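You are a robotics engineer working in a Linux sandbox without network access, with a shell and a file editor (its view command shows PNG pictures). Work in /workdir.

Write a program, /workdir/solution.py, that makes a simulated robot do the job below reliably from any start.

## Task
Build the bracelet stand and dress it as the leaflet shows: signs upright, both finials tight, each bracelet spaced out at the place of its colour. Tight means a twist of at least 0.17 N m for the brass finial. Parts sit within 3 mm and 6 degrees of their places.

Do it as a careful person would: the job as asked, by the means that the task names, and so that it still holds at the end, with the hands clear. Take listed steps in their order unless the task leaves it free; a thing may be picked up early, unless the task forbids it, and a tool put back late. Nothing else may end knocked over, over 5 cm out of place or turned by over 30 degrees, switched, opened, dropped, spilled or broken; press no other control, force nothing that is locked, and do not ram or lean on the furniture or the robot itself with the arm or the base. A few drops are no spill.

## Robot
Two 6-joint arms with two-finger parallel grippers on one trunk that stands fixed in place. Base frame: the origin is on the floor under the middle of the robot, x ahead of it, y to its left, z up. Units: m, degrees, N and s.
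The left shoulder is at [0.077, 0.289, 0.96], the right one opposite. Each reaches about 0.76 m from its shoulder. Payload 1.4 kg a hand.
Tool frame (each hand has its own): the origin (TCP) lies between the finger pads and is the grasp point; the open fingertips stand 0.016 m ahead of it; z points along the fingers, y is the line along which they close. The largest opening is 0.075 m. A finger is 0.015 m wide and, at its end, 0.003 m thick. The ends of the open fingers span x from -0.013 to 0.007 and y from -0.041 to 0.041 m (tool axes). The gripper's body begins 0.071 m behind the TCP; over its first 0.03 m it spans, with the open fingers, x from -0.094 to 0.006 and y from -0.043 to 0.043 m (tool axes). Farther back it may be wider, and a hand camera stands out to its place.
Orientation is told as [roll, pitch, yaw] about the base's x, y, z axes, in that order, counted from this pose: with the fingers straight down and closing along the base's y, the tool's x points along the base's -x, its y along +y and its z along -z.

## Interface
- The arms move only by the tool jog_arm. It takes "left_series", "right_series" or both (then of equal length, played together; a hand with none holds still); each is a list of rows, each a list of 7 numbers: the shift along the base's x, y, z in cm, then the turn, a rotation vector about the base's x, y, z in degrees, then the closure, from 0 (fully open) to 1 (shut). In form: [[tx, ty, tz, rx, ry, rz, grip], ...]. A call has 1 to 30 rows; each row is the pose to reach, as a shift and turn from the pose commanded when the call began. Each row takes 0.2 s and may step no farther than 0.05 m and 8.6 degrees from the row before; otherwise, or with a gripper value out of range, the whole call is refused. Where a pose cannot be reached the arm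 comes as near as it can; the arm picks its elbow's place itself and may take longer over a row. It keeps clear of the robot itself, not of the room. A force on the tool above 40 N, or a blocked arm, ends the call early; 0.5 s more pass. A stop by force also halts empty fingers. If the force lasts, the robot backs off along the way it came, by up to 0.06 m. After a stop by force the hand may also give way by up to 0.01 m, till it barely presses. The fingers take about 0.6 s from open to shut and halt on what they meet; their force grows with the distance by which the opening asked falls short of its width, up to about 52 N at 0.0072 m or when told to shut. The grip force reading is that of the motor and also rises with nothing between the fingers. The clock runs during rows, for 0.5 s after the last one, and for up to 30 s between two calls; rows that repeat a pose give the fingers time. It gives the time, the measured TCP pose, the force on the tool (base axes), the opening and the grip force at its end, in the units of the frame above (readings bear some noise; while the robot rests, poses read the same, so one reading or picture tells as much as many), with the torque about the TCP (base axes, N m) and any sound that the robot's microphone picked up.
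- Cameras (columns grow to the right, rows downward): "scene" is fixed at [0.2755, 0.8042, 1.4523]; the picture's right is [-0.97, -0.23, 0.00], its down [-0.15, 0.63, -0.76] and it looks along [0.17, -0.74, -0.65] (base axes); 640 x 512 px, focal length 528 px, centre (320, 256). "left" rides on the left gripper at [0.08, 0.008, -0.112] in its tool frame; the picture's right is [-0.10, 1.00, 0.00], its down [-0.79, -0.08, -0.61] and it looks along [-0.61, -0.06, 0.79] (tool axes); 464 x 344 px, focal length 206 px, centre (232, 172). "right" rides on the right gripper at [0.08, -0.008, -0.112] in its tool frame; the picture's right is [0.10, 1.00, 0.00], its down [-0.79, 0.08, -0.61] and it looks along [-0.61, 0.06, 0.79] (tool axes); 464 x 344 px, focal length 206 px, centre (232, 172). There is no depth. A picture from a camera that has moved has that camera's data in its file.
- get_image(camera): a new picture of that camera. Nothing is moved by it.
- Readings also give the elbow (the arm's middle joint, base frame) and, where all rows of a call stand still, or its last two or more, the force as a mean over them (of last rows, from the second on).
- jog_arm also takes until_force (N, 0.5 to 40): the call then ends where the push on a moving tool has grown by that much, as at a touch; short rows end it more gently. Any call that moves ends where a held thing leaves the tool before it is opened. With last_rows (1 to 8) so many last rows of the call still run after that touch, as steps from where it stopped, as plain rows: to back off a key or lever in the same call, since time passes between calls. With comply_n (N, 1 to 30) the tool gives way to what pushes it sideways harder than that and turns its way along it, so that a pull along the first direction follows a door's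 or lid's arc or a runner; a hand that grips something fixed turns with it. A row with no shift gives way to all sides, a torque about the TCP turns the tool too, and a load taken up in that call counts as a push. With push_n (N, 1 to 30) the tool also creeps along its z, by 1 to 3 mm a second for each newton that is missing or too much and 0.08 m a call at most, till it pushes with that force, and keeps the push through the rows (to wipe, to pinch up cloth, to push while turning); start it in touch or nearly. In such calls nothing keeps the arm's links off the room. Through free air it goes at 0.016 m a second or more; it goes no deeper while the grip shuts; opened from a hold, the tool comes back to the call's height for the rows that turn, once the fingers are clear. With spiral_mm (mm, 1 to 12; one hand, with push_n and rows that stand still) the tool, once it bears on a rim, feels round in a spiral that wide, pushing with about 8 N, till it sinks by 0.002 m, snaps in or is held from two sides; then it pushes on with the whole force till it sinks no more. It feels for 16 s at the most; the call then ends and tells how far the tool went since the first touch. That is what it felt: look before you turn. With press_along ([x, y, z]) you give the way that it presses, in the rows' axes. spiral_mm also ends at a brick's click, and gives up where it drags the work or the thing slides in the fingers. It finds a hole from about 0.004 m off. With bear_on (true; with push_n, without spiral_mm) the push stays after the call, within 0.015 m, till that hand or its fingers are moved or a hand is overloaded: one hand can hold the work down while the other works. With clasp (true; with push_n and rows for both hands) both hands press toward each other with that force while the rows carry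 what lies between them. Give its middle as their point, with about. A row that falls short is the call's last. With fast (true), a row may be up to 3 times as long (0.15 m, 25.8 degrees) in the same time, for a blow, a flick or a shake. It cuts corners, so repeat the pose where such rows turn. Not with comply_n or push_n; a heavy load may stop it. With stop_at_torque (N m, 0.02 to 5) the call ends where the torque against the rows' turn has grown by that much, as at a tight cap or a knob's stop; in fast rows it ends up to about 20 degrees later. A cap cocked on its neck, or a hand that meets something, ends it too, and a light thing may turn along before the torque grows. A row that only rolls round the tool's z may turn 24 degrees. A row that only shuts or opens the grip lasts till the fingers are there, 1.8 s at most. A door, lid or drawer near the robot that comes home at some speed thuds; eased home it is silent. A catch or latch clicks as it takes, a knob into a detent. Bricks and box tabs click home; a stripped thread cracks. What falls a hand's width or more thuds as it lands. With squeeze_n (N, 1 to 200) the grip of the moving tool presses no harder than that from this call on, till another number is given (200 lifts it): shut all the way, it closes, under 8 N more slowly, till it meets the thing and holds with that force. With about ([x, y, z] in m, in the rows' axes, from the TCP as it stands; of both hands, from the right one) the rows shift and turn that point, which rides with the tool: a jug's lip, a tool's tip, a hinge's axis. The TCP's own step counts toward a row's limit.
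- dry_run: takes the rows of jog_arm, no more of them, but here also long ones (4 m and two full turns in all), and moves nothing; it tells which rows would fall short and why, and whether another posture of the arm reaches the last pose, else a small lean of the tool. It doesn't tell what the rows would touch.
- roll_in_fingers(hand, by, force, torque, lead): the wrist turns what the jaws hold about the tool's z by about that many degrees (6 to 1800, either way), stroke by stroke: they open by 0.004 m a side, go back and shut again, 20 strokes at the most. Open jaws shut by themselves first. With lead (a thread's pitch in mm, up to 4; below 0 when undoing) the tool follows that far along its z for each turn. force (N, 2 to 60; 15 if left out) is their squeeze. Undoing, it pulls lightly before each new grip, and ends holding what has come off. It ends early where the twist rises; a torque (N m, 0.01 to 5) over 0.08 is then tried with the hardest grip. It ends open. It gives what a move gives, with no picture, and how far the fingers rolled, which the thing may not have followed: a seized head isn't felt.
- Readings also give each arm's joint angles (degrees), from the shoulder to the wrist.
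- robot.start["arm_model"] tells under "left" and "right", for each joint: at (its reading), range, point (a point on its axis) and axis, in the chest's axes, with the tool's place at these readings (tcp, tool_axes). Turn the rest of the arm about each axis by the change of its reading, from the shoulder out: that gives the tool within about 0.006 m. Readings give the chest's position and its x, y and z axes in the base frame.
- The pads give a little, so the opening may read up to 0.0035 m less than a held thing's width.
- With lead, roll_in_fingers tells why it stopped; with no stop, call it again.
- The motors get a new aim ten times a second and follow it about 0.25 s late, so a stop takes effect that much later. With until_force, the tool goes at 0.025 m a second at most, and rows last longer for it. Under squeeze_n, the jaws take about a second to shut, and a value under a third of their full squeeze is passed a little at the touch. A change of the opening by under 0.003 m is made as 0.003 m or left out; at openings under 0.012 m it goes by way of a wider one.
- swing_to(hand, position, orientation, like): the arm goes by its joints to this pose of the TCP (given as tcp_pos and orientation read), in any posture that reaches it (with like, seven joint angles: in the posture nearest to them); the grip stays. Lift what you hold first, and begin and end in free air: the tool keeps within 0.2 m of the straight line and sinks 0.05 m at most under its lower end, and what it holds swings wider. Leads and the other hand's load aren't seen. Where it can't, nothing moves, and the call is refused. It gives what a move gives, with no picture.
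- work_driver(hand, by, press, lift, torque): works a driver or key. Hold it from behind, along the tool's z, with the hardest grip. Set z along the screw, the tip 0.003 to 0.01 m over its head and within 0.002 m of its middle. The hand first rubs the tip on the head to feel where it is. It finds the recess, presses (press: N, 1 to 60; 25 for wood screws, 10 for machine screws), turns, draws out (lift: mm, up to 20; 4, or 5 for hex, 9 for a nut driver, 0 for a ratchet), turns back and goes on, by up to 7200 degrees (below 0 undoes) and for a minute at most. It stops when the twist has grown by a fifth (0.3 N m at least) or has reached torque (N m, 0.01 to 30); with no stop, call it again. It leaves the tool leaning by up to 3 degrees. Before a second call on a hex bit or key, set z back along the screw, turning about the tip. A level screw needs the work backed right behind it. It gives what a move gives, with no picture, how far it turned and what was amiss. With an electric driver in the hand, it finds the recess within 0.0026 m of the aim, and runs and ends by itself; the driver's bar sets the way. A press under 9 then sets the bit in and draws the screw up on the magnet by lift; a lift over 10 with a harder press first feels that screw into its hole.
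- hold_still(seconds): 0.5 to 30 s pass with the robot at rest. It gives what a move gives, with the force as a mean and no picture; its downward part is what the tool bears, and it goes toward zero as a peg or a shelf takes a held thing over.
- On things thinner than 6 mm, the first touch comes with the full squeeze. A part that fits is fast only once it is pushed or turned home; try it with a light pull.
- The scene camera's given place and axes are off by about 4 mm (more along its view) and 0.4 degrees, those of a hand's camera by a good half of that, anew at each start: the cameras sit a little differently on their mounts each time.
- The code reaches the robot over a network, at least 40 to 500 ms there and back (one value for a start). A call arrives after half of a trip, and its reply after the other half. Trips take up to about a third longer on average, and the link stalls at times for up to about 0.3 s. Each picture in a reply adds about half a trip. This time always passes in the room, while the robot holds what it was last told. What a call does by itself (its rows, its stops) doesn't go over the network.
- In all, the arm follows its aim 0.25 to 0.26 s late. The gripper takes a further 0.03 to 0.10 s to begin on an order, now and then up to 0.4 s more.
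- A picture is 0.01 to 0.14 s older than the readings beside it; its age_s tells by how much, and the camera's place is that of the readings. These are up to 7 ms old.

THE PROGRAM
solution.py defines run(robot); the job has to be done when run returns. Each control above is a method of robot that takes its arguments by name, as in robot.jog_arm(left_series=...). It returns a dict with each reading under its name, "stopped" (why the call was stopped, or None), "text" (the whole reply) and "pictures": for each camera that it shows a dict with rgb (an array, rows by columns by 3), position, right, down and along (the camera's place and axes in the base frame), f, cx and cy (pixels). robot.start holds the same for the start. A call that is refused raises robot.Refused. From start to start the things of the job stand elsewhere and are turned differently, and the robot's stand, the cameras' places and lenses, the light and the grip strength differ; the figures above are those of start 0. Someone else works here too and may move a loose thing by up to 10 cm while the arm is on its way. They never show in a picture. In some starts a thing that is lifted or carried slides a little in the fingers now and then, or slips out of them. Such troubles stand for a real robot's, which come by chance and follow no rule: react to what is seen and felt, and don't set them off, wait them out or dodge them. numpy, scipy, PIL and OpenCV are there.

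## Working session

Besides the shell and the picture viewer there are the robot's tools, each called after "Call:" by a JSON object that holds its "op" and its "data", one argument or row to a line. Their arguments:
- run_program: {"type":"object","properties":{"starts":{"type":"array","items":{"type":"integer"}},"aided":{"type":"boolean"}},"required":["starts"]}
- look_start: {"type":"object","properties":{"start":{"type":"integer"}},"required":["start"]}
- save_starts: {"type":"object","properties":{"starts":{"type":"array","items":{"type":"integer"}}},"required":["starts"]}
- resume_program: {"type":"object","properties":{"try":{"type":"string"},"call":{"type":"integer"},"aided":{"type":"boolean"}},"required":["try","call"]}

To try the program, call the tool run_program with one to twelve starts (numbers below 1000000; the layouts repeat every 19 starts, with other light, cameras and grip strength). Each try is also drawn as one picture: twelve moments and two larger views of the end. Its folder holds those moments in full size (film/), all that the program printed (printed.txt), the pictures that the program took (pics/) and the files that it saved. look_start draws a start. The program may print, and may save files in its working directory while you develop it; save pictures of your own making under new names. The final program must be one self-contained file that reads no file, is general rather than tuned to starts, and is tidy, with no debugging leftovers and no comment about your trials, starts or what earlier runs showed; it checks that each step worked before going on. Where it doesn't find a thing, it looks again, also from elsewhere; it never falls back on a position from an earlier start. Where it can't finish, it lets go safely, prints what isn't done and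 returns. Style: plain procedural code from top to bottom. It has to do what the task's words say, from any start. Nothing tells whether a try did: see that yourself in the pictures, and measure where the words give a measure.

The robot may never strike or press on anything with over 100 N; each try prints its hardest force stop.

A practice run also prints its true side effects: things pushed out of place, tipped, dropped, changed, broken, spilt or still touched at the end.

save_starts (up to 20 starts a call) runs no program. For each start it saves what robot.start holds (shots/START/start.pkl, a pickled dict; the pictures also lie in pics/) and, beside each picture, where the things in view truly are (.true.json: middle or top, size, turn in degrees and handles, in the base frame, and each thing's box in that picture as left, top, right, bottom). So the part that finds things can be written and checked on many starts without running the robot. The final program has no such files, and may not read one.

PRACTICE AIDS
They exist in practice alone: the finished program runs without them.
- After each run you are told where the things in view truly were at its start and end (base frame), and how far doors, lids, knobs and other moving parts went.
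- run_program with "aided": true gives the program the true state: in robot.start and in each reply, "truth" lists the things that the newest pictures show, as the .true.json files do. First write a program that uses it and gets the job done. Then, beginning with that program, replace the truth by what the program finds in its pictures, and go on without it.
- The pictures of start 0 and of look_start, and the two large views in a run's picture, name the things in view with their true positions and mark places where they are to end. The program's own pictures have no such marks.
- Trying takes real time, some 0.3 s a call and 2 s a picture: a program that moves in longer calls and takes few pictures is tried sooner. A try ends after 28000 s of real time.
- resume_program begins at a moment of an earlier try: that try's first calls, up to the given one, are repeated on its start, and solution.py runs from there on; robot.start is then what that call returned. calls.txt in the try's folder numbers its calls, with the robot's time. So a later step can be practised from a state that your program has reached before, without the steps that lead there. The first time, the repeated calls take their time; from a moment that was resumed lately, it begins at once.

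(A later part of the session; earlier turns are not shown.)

```bash
cd /workdir/dev; wc -l src/*.py; cat src/pc_screw.py
```

```text
     9 src/p0_head.py
   152 src/p1_arm.py
   189 src/p2_shapes.py
   485 src/p3_vision.py
   139 src/p4_calib.py
   125 src/p5_room.py
   130 src/p6_move.py
   309 src/p7_look.py
   213 src/p8_plan.py
   364 src/p9_carry.py
   200 src/pa_base.py
   148 src/pb_fit.py
    91 src/pc_screw.py
   282 src/pd_job.py
  2836 total


# ---------------------------------------------------------------- screwing a finial on

TURNING_GRASP = pinches(spin(), 0, -8, (35,), 24)[0]
THREAD_LENGTH, THREAD_PITCH = 0.0053, 0.0008
# The twist asked for, and the most that the joints' friction adds to its reading (N m).
TIGHT, TWIST_FRICTION = 0.17, 0.1


def is_fast(robot, hand, mate):
    """Try with a light pull whether the held finial is on its thread: then it hardly rises, or its bar rises with it."""
    relax(robot, hand)
    start, bar = held_pose(hand), anchor(robot, hand, mate) @ THINGS[mate]["pose"]
    carry(robot, hand, moved(start, 0.011 * UP), 0.004)
    views, lift = [glance(robot, hand, mate)], held_pose(hand) @ inv(start)
    stayed, rose = [closeness("bar", refine("bar", T, views, [1, 1, 0.5, 1, 1, 1], 3)[0], views) for T in (bar, lift @ bar)]
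    dbg("pull", off(held_pose(hand), start), stayed, rose)
    if fast := (held_pose(hand) - start)[2, 3] < 0.004 or rose > max(stayed + 0.08, 0.4):
        sink(robot, hand, start, 4)
    return fast


def set_on_stud(robot, hand, P, step, mate):
    """Set a finial on its stud. Tells whether the thread took it; one that drops right down belongs on the other post."""
    goal, finial = anchor(robot, hand, mate) @ P, THINGS[ARMS[hand]["held"]]
    height = sink(robot, hand, goal, 3) if enter_mouth(robot, hand, goal, step) > 0.002 else step["depth"]
    if abs(height - THREAD_LENGTH) < 0.002 or is_fast(robot, hand, mate):
        return True
    if height < THREAD_LENGTH:
        finial["misfit"] = step["post"]
    return False


def about_stud(goal, height, yaws):
    """Poses of a finial that stands so high above its place, at these turns."""
    return moved(goal @ pose(rot(np.asarray(yaws, float)[:, None] * UP)), height * UP)


def stroke_of(hand, goal, name, mate):
    """The longest run of turns, clockwise from above, through which the hand can follow a finial."""
    yaws = np.arange(180, -181, -5)
    q = joints_for(hand, about_stud(goal, 0.0, yaws) @ TURNING_GRASP[0])
    fine = np.maximum(strain(q), strain(joints_for(hand, about_stud(goal, 0.045, yaws) @ TURNING_GRASP[0]))) < 1.1
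    fine[fine] = arm_room(hand, q[fine], 0.04, [name], [mate]) > 0.006
    longest = max(np.split(np.arange(len(yaws)), np.nonzero(~fine)[0]), key=len)
    return yaws[longest[fine[longest]]]


def turn_on_stud(robot, hand, goal, count, yaw, force=0.0):
    """Turn the hand about the stud to that yaw, bearing down with that force on a finial that has had so many turns."""
    now, height = yaw_of(inv(goal) @ held_pose(hand)), max(THREAD_LENGTH - THREAD_PITCH * count, 0) + 0.0005
    yaws = np.linspace(now, yaw, int(abs(yaw - now) / 6.5) + 3)[1:]
    press(robot, hand, about_stud(goal, height, yaws), np.tile(force * DOWNWARD, (len(yaws), 1)), (0, 0, -0.011))


def tighten(robot, step, mate):
    """Screw a finial down, stroke by stroke, till it has twice resisted with more than the twist that is asked for."""
    finial, P = THINGS[step["by"]], THINGS["base"]["pose"] @ step["place"]
    hand, yaws = max([(hand, stroke_of(hand, P, step["by"], mate)) for hand in SIDE], key=lambda stroke: len(stroke[1]))
    if len(yaws) < 8:
        raise RuntimeError("no room to turn it")
    arm, stops = ARMS[hand], np.linspace(yaws[0], yaws[-1], len(yaws) // 12 + 2)
    dbg("tighten", hand, stops)
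    approach(robot, hand, 0.04, about_stud(P, 0.045, stops)[0] @ TURNING_GRASP[0])
    goal, arm["hold"] = anchor(robot, hand, mate) @ P, inv(TURNING_GRASP[0])
    carry(robot, hand, about_stud(goal, THREAD_LENGTH, stops)[0], 0.006)
    while step["resisted"] < 2:
        turn_on_stud(robot, hand, goal, step["turns"], stops[0])
        grip(robot, hand, 0.0, 45)
        if abs(arm["width"] - 0.024) > 0.004:
            finial["state"] = "guessed"
            grip(robot, hand, 0.04)
            glide(robot, hand, moved(tool_of(hand), LIFT))
            raise RuntimeError("it isn't between the fingers")
        if step["turns"] > 13:
            step["turns"] = 6.0
            if not is_fast(robot, hand, mate):
                finial.update(state="held", misfit=step["post"])
                arm["held"], arm["grasp"] = step["by"], TURNING_GRASP
                glide(robot, hand, moved(tool_of(hand), LIFT / 2))
            raise RuntimeError("it doesn't get tight")
        for start, stop in zip(stops, stops[1:]) if step["turns"] > 4.5 else [stops[[0, -1]]]:
            if step["resisted"] < 2:
                step["turns"] += (start - stop) / 360
                turn_on_stud(robot, hand, goal, step["turns"], stop, 1)
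                step["resisted"] += step["turns"] > 5.5 and arm["twist"] > TIGHT + TWIST_FRICTION
                dbg("   turn", step["turns"], off(held_pose(hand), about_stud(goal, 0, [stop])[0]), arm["twist"])
        relax(robot, hand)
        grip(robot, hand, 0.04)
    glide(robot, hand, moved(tool_of(hand), LIFT))
```

```bash
cd /workdir/dev; cat src/p9_carry.py
```

```text
# ---------------------------------------------------------------- picking up and carrying

DOWNWARD = np.array([0.0, 0, -1, 0, 0, 0])
# The ways in which a thing may slide and turn between the pads (mm and degrees; z is down).
SLIDES = np.array([[x, 0, z, 0, turn, 0] for x in range(-9, 10, 3) for z in range(-4, 19, 2)
                   for turn in (-32, -22, -14, -8, -4, 0, 4, 8, 14, 22, 32)])


def holding():
    return next((hand for hand, arm in ARMS.items() if arm["held"]), None)


def held_pose(hand):
    return tool_of(hand) @ ARMS[hand]["hold"]


def carry(robot, hand, P, pace=0.012):
    glide(robot, hand, P @ inv(ARMS[hand]["hold"]), pace)


def press(robot, hand, poses, wrenches, point=(0, 0, 0)):
    """Lead the held thing through poses while a point of it bears with these forces and torques."""
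    postures = joints_for(hand, poses @ inv(ARMS[hand]["hold"]))
    if not np.isfinite(postures).all():
        raise RuntimeError(f"out of the {hand} arm's reach")
    beyond = [bearing(hand, q, wrench, put(P, [point])[0]) for q, wrench, P in zip(postures, wrenches, poses)]
    follow(robot, hand, postures, np.array(beyond))


def sink(robot, hand, P, force):
    """Lead the held thing straight down to a pose and press it there. Gives how high (m) above that it stays."""
    start = held_pose(hand)
    parts = np.r_[eased(gap(start, P)[0], 0, 0.006), 1, 1]
    press(robot, hand, blend(start, P, parts), force * np.clip(3 * parts - 2, 0.3, 1)[:, None] * DOWNWARD)
    dbg("sunk", off(held_pose(hand), P))
    return (held_pose(hand) - P)[2, 3]


def view_with_load(hand, picture, *without):
    """The view of a picture just taken, in which what the hand holds covers its part."""
    held = ARMS[hand]["held"]
    load = [(THINGS[held]["kind"], held_pose(hand))] if held and held not in without else []
    return view_of(picture, eye_of(picture), covers(*without) + load)


def glance(robot, hand, *without):
    return view_with_load(hand, snap(robot, hand), *without)


def see_hold(hand, picture):
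    """Check how the held thing sits in the fingers, and note it if it has slid, which is mostly downward."""
    if has_lost(hand):
        raise RuntimeError("it has left the fingers")
    arm, views, down = ARMS[hand], [view_of(picture, camera_on(hand))], -tool_of(hand)[2, :3]
    kind, hold, pad = THINGS[arm["held"]]["kind"], arm["hold"], pose(rot([0, np.degrees(np.arctan2(down[0], down[2])), 0]), PAD[0])
    costs = np.array([0.025, 0, 0.004, 0, 0.006 + 0.006 * (0.03 / SHAPES[kind]["radius"]) ** 2, 0])
    likely = np.argsort(np.abs(SLIDES) @ costs - sum(likeness(kind, pad @ nudge(SLIDES) @ inv(pad) @ hold, views, 60)))
    guesses = pad @ nudge(np.vstack([np.arange(0, 17, 4)[:, None] * np.eye(6)[2], SLIDES[likely[:4]]])) @ inv(pad) @ hold
    fits = np.array([hold] + [refine(kind, T, views, [1, 0.3, 2.5, 0.4, 1.5, 1], 4, pad)[0] for T in guesses])
    slides = inv(pad) @ fits @ inv(hold) @ pad
    slides = np.c_[1000 * slides[:, :3, 3], turn_of(slides)]
    merits = [closeness(kind, T, views) for T in fits] - np.abs(slides) @ costs - np.minimum(np.arange(len(fits)), 2) * 0.07
    best = np.argmax(merits)
    dbg("hold", slides[best], merits[best], merits[0], arm["width"])
    arm["hold"] = fits[best]
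    if slides[best, 2] > 4 or abs(slides[best, 4]) > 6:
        arm["grasp"] = (inv(arm["hold"]), *arm["grasp"][1:])


def misses_at(name, T):
    """How often a thing was sought in vain at about this pose."""
    return sum(np.linalg.norm(place - middle_of(THINGS[name]["kind"], T)) < 0.012 for place in THINGS[name]["missed"])


def give_up_place(name):
    """Count a thing as lost from where it was taken to be."""
    thing = THINGS[name]
    thing["state"] = "guessed"
    thing["missed"].append(middle_of(thing["kind"], thing["pose"]))


def form_of(thing):
    return "hung bracelet" if (thing["kind"], thing["state"]) == ("bracelet", "placed") else thing["kind"]


def take(robot, name, key, station, out=LIFT):
    """Pick a thing up. Tells whether that worked; if not, the thing counts as lost.
    A sign that stands in the rack is taken where its slot is, even if it hardly shows against the table."""
    hand, (_, P, back, (G, width, _)) = key[0], station
    thing, arm, opening = THINGS[name], ARMS[hand], min(width + 0.02, FULL_OPEN)
    thing["tried"].append(key)
    dbg("take", name, key, P[:3, 3], "tool z", (P @ G)[:3, 2])
    approach(robot, hand, opening, moved(P @ G, back))
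    racked = name in SLOT_Y and thing["rest"] == "upright" and not misses_at(name, P)
    for part in (0.4, 0.0):
        seen, merit = track(form_of(thing), P, [glance(robot, hand, name)], [2.5, 2.5, 0.7, 0.3, 0.3, 3])
        dbg("seen", off(seen, P), merit)
        if merit < 0.18 - 0.08 * misses_at(name, P) and not racked:
            break
        P = P if racked and merit < 0.33 else seen
        glide(robot, hand, moved(P @ G, part * back - 0.0007 * UP))
    else:
        if (high := (tool_of(hand) - P @ G)[2, 3]) > 0.011:
            glide(robot, hand, moved(P @ G, back))
            raise RuntimeError("the fingers have come down on top of it")
        if thing["rest"] != "upright" and high > 0.0005:
            glide(robot, hand, moved(P @ G, -(0.002 + high) * UP), 0.004)
        dbg("at", err(hand, P @ G))
        grip(robot, hand, 0.0, HANDLING[thing["kind"]][3])
        dbg("width", arm["width"], width)
        if abs(arm["width"] - width) < min(0.004, 0.6 * width):
            hold = pose(inv(G)[:3, :3], np.where([1, 0, 1], (inv(tool_of(hand)) @ P)[:3, 3], inv(G)[:3, 3]))
            arm["held"], arm["hold"], arm["grasp"], thing["state"] = name, hold, station[3], "held"
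            glide(robot, hand, moved(tool_of(hand), out))
            see_hold(hand, snap(robot, hand))
            return True
        grip(robot, hand, opening)
    give_up_place(name)
    glide(robot, hand, moved(P @ G, back))
    return False


def relocate(name, P, state):
    """Note the new pose of a thing, and of the parts that ride on it."""
    for rider in riders(name):
        THINGS[rider]["pose"] = P @ inv(THINGS[name]["pose"]) @ THINGS[rider]["pose"]
    THINGS[name].update(pose=P, state=state)


def let_go(robot, hand, P, back, spare, state):
    """Open the fingers on a thing that is at this pose, and draw them back."""
    arm = ARMS[hand]
    relax(robot, hand)
    relocate(arm["held"], P, state)
    arm["held"] = None
    grip(robot, hand, arm["width"] + spare)
    glide(robot, hand, moved(tool_of(hand), back))


def hook_for(name, way):
    """Where shut fingertips go to push a thing this way: into it if it lies open, else behind it."""
    thing = THINGS[name]
    points, middle = put(thing["pose"], SHAPES[thing["kind"]]["edges"][:, :3]), middle_of(thing["kind"], thing["pose"])
    behind = ((points - middle) @ way).min() - 0.014
    ahead = {("collar", "upright"): -0.003, ("bracelet", "lying"): 0.012}.get((thing["kind"], thing["rest"]), behind)
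    place = middle + ahead * way
    return np.r_[place[:2], floor_at(place[None])]


def plan_push(name, step):
    """For each hand that can push a thing by a step: the cost, the hand and the tool's way down, along and up."""
    tools = np.array([downward(heading, tilt) @ spin(z=roll) for heading in range(-120, 121, 15)
                      for tilt in (-30, -15, 0, 15, 30, 45, 52, 58) for roll in (-105, -90, -45, 0, 45, 90, 105)])
    tips = put(tools, np.vstack([FINGER_POINTS[:6, :3], FINGER_POINTS[:6, :3] * [1, -1, 1]]))
    tools = moved(tools, np.c_[-tips.mean(1)[:, :2], 0.002 - tips[..., 2].min(1)])
    pull, along, plans = step + 0.012 * unit(step), [name, *riders(name)], []
    close = ["table", *set(supports(name)[len(HOLDERS):]) - set(along)]
    ways = moved(tools[:, None], hook_for(name, unit(step)) + np.array([LIFT, LIFT / 2, 0 * step, pull / 2, pull, pull + LIFT]))
    for hand in SIDE:
        q = joints_for(hand, ways)
        costs = strain(q).max(1)
        for k in np.argsort(costs)[:min(60, np.isfinite(costs).sum())]:
            room = min(arm_room(hand, q[k, :3], 0.0, [name], close).min(), arm_room(hand, q[k, 3:], 0.0, along, close).min())
            if room > 0.004 and arm_room(hand, q[k, 2], 0.0) > -0.004:
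                plans.append((costs[k] + 60 * max(0.015 - room, 0), hand, ways[k]))
                break
    return plans


def push(robot, name, hand, tools, step):
    """Push a thing along the tool's way. Tells whether it was there to be pushed; either way it has to be looked for."""
    thing = THINGS[name]
    dbg("push", name, hand, thing["pose"][:2, 3], step, tools[0][:3, 2])
    approach(robot, hand, 0.0, tools[0])
    seen, merit = track(thing["kind"], thing["pose"], [glance(robot, hand, name)], [2.5, 2.5, 0.7, 0.3, 0.3, 3])
    dbg("seen", off(seen, thing["pose"]), merit)
    thing["state"] = "guessed"
    if merit > 0.18:
        for T, lower in zip(tools[[1, 2, 4, 5]], (0, 0.004, 0.005, 0)):
            glide(robot, hand, moved(T, (seen - thing["pose"])[:3, 3] * [1, 1, 0] - lower * UP), 0.006)
            dbg("pushing", err(hand, T))
        relocate(name, moved(thing["pose"], step), "guessed")
    return merit > 0.18


def is_clear_way(name, step):
    """Whether a thing can slide by a step without running into another or off the table."""
    points = put(line(THINGS[name]["pose"], step, 8), SHAPES[THINGS[name]["kind"]]["edges"][:300, :3])
    room = room_round(points, 0.0, [name, "table", *riders(name)])
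    return room.min() >= min(room[0] - 0.003, 0.006) and on_table(points[-1], 0.015).all()


def plan_rake(name, keep_clear):
    """The hand, the tool's way and the step by which a thing is pushed to where it can be picked up."""
    thing, plans = THINGS[name], []
    outline = put(thing["pose"], SHAPES[thing["kind"]]["edges"][:60, :3])
    for step in [length * way for length in (0.05, 0.08, 0.13) for way in turns(2, 15)[:, :3, 0]]:
        floor = hook_for(name, unit(step))[2]
        if is_clear_way(name, step) and floor < outline[:, 2].max() - 0.003:
            aside = sweep_room(keep_clear, outline + step).min() > 0.01
            picks = stations_later(name, moved(thing["pose"], step), grasps_of(name), keep_clear) if aside else {}
            if picks or thing["rest"] == "leaning" or floor > TABLE_Z:
                later = min([pick[0] for pick in picks.values()], default=5) + RANDOM.random()
                plans += [(cost + later, hand, tools, step) for cost, hand, tools in plan_push(name, step)]
    if not plans:
        give_up_place(name)
        raise RuntimeError("the " + name + " is out of reach")
    return min(plans, key=lambda plan: plan[0])[1:]


def rake(robot, name, keep_clear):
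    """Push a thing that no grasp can take to a better place."""
    if push(robot, name, *plan_rake(name, keep_clear)):
        THINGS[name]["rest"] = None


def park(robot, name, wanted, keep_clear):
    """Put a thing elsewhere on the table, so that one of the wanted grasps can take it."""
    holder = holding()
    picks = {(holder, 0): (0, None, None, ARMS[holder]["grasp"])} if holder else picks_of(name, grasps_of(name))
    if not picks:
        return rake(robot, name, keep_clear)
    (hand, g), (_, P, back, _), rest = plan_parking(name, picks, wanted, keep_clear)
    dbg("park", name, hand, g, rest, P[:2, 3])
    if holder or take(robot, name, (hand, g), picks[hand, g]):
        travel(robot, hand, joints_for(hand, moved(P, LIFT) @ inv(ARMS[hand]["hold"])))
        see_hold(hand, snap(robot, hand))
        carry(robot, hand, moved(P, -0.003 * UP), 0.006)
        dbg("down", off(held_pose(hand), P))
        THINGS[name]["rest"] = rest
        let_go(robot, hand, moved(P, (held_pose(hand) - P)[:3, 3] * [1, 1, 0]), back, 0.02, "loose" if rest else "guessed")


# ---------------------------------------------------------------- finding lost things

# The merit of a find at which the search for a thing ends.
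SURELY = 0.48


def hanging_poses():
    """The free poses in which a bracelet could hang on the bars that are fitted."""
    bars = np.reshape([THINGS[name]["pose"] for name in built() if THINGS[name]["kind"] == "bar"], (-1, 1, 4, 4))
    poses = moved(bars @ pose(p=np.outer(np.r_[-0.12:-0.028:0.0015, 0.029:0.121:0.0015], AXES[0])), -SAG).reshape(-1, 4, 4)
    return poses[is_vacant("bracelet", poses)] if len(poses) else poses


def caught(name, views):
    """The likeliest pose of a thing that has dropped straight into a slot or onto a post, or that hangs somewhere on a bar."""
    kind, start = THINGS[name]["kind"], THINGS[name]["pose"]
    poses = line(start, min(TABLE_Z - put(start, SHAPES[kind]["edges"][:, :3])[:, 2].min(), 0) * UP, 60)
    if kind == "bracelet" and len(hanging := hanging_poses()):
        kind, poses = "hung bracelet", hanging
    T = poses[np.argmax(np.array([1, 2]) @ likeness(kind, poses, best_views(views, start, 8)))]
    T, merit = settle_on(kind, T, best_views(views, T), [3] * 6)
    return merit, "caught", T


def could_lie(name, rest, T):
    """Whether a thing could be at a pose: over the table, where nothing else is and, if it leans, touching something."""
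    kind = THINGS[name]["kind"]
    borne = rest != "leaning" or thing_room(kind, T, [name]) < 0.006
    sunk = put(T, SHAPES[kind]["edges"][:, :3])[:, 2].min() < TABLE_Z - 0.005
    hollow = STOCK["tray"][1] + built() * (rest == "caught")
    return on_table(middle_of(kind, T), -0.01) and borne and not sunk and is_vacant(kind, T, hollow)


def close_views(robot, name, T, count):
    kind = THINGS[name]["kind"]
    return circle(robot, nearer_hand(middle_of(kind, T)), middle_of(kind, T), 0.19 + 0.5 * SHAPES[kind]["radius"], count)


def inspect(robot, name, rest, T, views):
    """Look at a possible find from near by. Gives its merit, the way it lies and its pose."""
    kind = THINGS[name]["kind"]
    centre = middle_of(kind, T)
    views += close_views(robot, name, T, 3)
    near = best_views(views, pose(p=centre))
    fits = search(kind, near, RESTS[kind], centre, 0.02)
    if kind != "base":
        starts = [T] + [fit[2] for fit in sorted(fits, key=lambda fit: -fit[0])[:2]]
        fits += [(merit, "leaning", T) for T, merit in [fit_freely(kind, T, near) for T in starts]]
    if rest == "caught":
        fits.append(caught(name, near))
    dbg("   fits", *[f"{fit[1]} {fit[0]:.2f}" for fit in sorted(fits, key=lambda fit: -fit[0])[:4]])
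    fits = [fit for fit in fits if could_lie(name, *fit[1:])]
    merit, rest, T = max(fits, key=lambda fit: fit[0] + 0.06 * (fit[1] in RESTS[kind]), default=(0, rest, T))
    if kind == "bracelet":
        hues = hues_of(T, near)
        merit -= max(hues.values()) - hues[name.split()[0]]
    if kind in SLOT_Y and rest in ("lying", "leaning"):
        T = print_up(T, near)
    return merit - 0.06 * misses_at(name, T), rest, T


def overlook(robot):
    """Views of the whole table from high up."""
    views = []
    for hand in SIDE:
        make_way(robot, hand)
        for place in SURVEY:
            if load_room(hand, posture(hand, *place)) > 0.02:
                travel(robot, hand, posture(hand, *place))
                views.append(glance(robot, hand))
    return views


def find_again(robot, name):
    """Look for a lost thing: where it last lay, then round that place, then all over the table."""
    thing, kind = THINGS[name], THINGS[name]["kind"]
    centre, finds = np.r_[middle_of(kind, thing["pose"])[:2], TABLE_Z + 0.02], []
    if views := close_views(robot, name, thing["pose"], 3 * bool(thing["rest"])):
        T, merit = track(kind, thing["pose"], views, [3, 3, 0.7, 0.3, 0.3, 4], trust=0.02)
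        dbg("stayed", name, off(T, thing["pose"]), merit)
        if merit > 0.4 + 0.25 * (kind == "base") - 0.15 * (gap(T, thing["pose"])[0] < 0.003) + 0.08 * max(misses_at(name, T) - 1, 0):
            return relocate(name, T, "loose")
    views += circle(robot, nearer_hand(centre), centre, 0.32, 3)
    for stage in ("near", "everywhere", "odd spots"):
        if stage == "near":
            found = search(kind, views, RESTS[kind], centre, 0.13) + ([caught(name, views)] if views and kind != "base" else [])
        elif stage == "everywhere":
            views += overlook(robot)
            found = find(kind, views, RESTS[kind]) + search(kind, views, RESTS[kind], THINGS["base"]["pose"][:3, 3], 0.14)
        else:
            found = [(0.3, "leaning", moved(spin(), spot)) for spot in odd_spots(views)[:4]]
        fresh = lambda T: all(np.linalg.norm(middle_of(kind, T) - middle_of(kind, entry[2])) > 0.025 for entry in finds)
        sure = lambda: any(entry[0] >= SURELY for entry in finds)
        budget = len(finds) + 3
        for merit, rest, T in sorted(found, key=lambda entry: -entry[0]):
            if merit > 0.2 and fresh(T) and on_table(middle_of(kind, T), -0.01) and len(finds) < budget and not sure():
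                finds.append(inspect(robot, name, rest, T, views))
                dbg("candidate", name, merit, rest, middle_of(kind, T), "->", *finds[-1][:2], middle_of(kind, finds[-1][2]))
        if sure():
            break
    merit, rest, T = max(finds, key=lambda entry: entry[0], default=(0, None, None))
    if merit < 0.25:
        raise LookupError("the " + name + " is nowhere to be seen")
    thing["rest"] = rest
    relocate(name, T, "loose")
    dbg("FOUND", name)


def is_all_known():
    return all(thing["state"] != "guessed" for thing in THINGS.values())


def has_lost(hand):
    return ARMS[hand]["width"] < 0.0012


def recover(robot, searching=True):
    """Note a thing that has left the fingers, let go of what is gripped but not carried, and look for all that is lost."""
    for hand, arm in ARMS.items():
        if arm["held"] == "base":
            let_go(robot, hand, on_plan(plan_of(held_pose(hand))), LIFT, 0.014, "guessed")
        elif arm["held"] and has_lost(hand):
            dbg("LOST", arm["held"], held_pose(hand)[:3, 3])
            THINGS[arm["held"]].update(pose=held_pose(hand), rest=None, state="guessed")
            arm["held"] = None
        elif not arm["held"] and arm["grip"] == 1 and arm["width"] > 0.005:
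            grip(robot, hand, arm["width"] + 0.016)
    for name in [name for name, thing in THINGS.items() if thing["state"] == "guessed" and searching]:
        find_again(robot, name)
```

View /tmp/o.png

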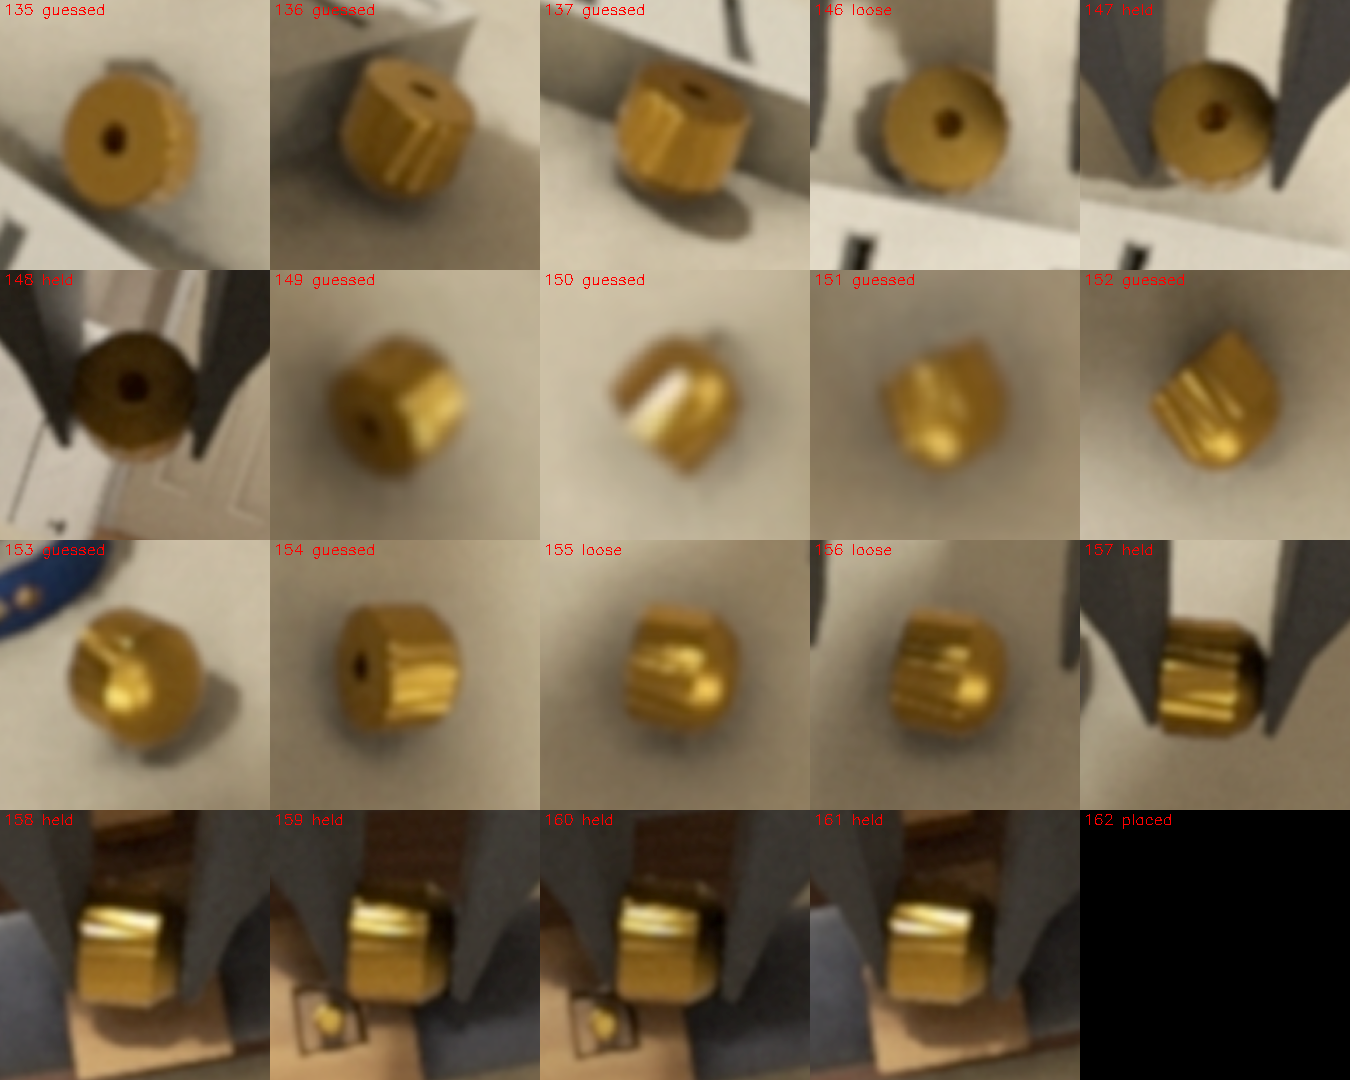

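```bash
cd /workdir; grep -n "LOST\|fits\|candidate\|FOUND\|take finial\|width\|park\|stayed\|sunk" runs/070_start146/dbg.txt | sed -n '/LOST/,$p' | head -60
```

```text
275:  LOST finial 1 [0.557 -0.199 0.842]
276:     fits leaning 0.63 upturned 0.62 upturned 0.62 upturned 0.62
277:  candidate finial 1 0.6759 caught [0.551 -0.196 0.754] -> 0.6203 upturned [0.549 -0.196 0.752]
278:  FOUND finial 1 upturned [0.549 -0.196 0.752] axes x [-0.988 0.154 0.000] z [-0.000 0.000 -1.000]
279:  take finial 2 ('right', 7) [0.702 -0.257 0.751] tool z [0.643 0.014 -0.766]
283:  width 0.024 0.024
295:  sunk [-0.4 -0.7 -0.3 -0.2 -0.0 0.1]
300:  park finial 2 right 0 upright [0.495 -0.375]
304:  park finial 1 right 22 None [0.320 -0.476]
305:  take finial 1 ('right', 22) [0.549 -0.196 0.751] tool z [-0.037 0.340 -0.940]
309:  width 0.0238 0.024
314:     fits leaning 0.60 leaning 0.58 leaning 0.53 upright 0.53
315:  candidate finial 1 0.5482 upright [0.318 -0.466 0.750] -> 0.5993 leaning [0.316 -0.466 0.753]
316:  FOUND finial 1 leaning [0.316 -0.466 0.753] axes x [0.465 0.751 0.469] z [-0.560 -0.160 0.813]
317:  take finial 1 ('right', 0) [0.315 -0.467 0.754] tool z [0.078 0.100 -0.992]
321:  width 0.0211 0.024
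346:  sunk [-0.4 1.5 3.4 0.6 -0.4 0.4]
352:  stayed finial 1 [-0.7 5.9 -0.1 -0.0 -0.0 0.0] 0.1172
353:     fits leaning 0.76 leaning 0.74 upturned 0.58 upright 0.56
354:  candidate finial 1 0.5752 upright [0.455 0.031 0.778] -> 0 upright [0.455 0.031 0.778]
355:     fits leaning 0.62 leaning 0.58 leaning 0.57 upturned 0.54
356:  candidate finial 1 0.5255 upright [0.411 0.050 0.778] -> 0.6174 leaning [0.409 0.052 0.789]
357:  FOUND finial 1 leaning [0.409 0.052 0.789] axes x [0.858 0.512 -0.045] z [-0.347 0.641 0.685]
360:     fits leaning 0.56 leaning 0.54 upright 0.54 leaning 0.53
361:  candidate finial 1 0.5459 upright [0.409 0.046 0.778] -> 0.5396 upright [0.409 0.046 0.778]
362:  FOUND finial 1 upright [0.409 0.046 0.778] axes x [0.974 -0.228 -0.000] z [0.000 -0.000 1.000]
365:     fits caught 0.55 leaning 0.55 leaning 0.51 leaning 0.50
366:  candidate finial 1 0.5499 caught [0.409 0.051 0.782] -> 0.3776 upright [0.410 0.048 0.778]
367:     fits upright 0.41 leaning 0.39 upturned 0.37 upright 0.36
368:  candidate finial 1 0.4002 upturned [0.337 0.010 0.780] -> 0.4133 upright [0.338 0.002 0.778]
369:     fits leaning 0.60 leaning 0.56 leaning 0.51 upright 0.48
370:  candidate finial 1 0.3725 lying [0.457 0.045 0.780] -> 0 lying [0.457 0.045 0.780]
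371:     fits leaning 0.76 leaning 0.75 leaning 0.68 upright 0.40
372:  candidate finial 1 0.387 upturned [0.348 0.047 0.780] -> 0.1006 upturned [0.365 0.048 0.780]
373:     fits leaning 0.75 leaning 0.59 leaning 0.55 lying 0.39
374:  candidate finial 1 0.37 lying [0.335 0.038 0.780] -> 0.1606 upright [0.326 0.037 0.778]
375:     fits leaning 0.22 leaning 0.20 lying 0.16 leaning 0.05
376:  candidate finial 1 0.202 lying [0.439 0.404 0.752] -> 0.1596 lying [0.440 0.404 0.752]
377:     fits leaning 0.24 leaning 0.19 leaning 0.18 lying -0.14
378:  candidate finial 1 0.3 leaning [0.520 0.048 0.759] -> -0.1432 lying [0.512 0.021 0.752]
379:     fits leaning 0.33 leaning 0.20 lying -0.09 leaning -0.11
380:  candidate finial 1 0.3 leaning [0.524 0.100 0.759] -> -0.09341 lying [0.500 0.117 0.752]
381:     fits leaning 0.25 leaning -0.09 lying -0.12 leaning -0.13
382:  candidate finial 1 0.3 leaning [0.524 0.152 0.759] -> -0.1245 lying [0.510 0.148 0.752]
383:  FOUND finial 1 upright [0.338 0.002 0.778] axes x [0.998 -0.055 0.000] z [-0.000 -0.000 1.000]
386:     fits leaning 0.51 leaning 0.50 leaning 0.49 lying 0.39
387:  candidate finial 1 0.4215 lying [0.452 0.047 0.780] -> 0 lying [0.452 0.047 0.780]
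388:     fits leaning 0.72 leaning 0.68 leaning 0.56 upturned 0.39
389:  candidate finial 1 0.3576 upright [0.339 0.035 0.778] -> 0 upright [0.339 0.035 0.778]
390:     fits leaning 0.49 leaning 0.48 upturned 0.38 upturned 0.37
391:  candidate finial 1 0.3496 upturned [0.367 0.046 0.780] -> 0.3813 upturned [0.367 0.046 0.780]
392:     fits leaning 0.53 leaning 0.52 leaning 0.52 upturned 0.46
393:  candidate finial 1 0.4465 upturned [0.407 0.051 0.780] -> 0.3368 upturned [0.407 0.051 0.780]
394:     fits leaning 0.15 leaning 0.15 leaning 0.14 lying 0.13
395:  candidate finial 1 0.2389 lying [0.439 0.406 0.752] -> 0.1301 lying [0.439 0.403 0.752]
396:     fits leaning 0.44 leaning 0.29 lying 0.02 upturned 0.01
397:  candidate finial 1 0.3 leaning [0.516 0.048 0.759] -> -0.1479 lying [0.492 0.029 0.752]
398:     fits leaning 0.20 leaning 0.19 leaning 0.18 lying -0.06
399:  candidate finial 1 0.3 leaning [0.524 0.116 0.759] -> -0.0576 lying [0.499 0.115 0.752]
400:     fits leaning 0.70 leaning 0.24 lying -0.01 leaning -0.03
```

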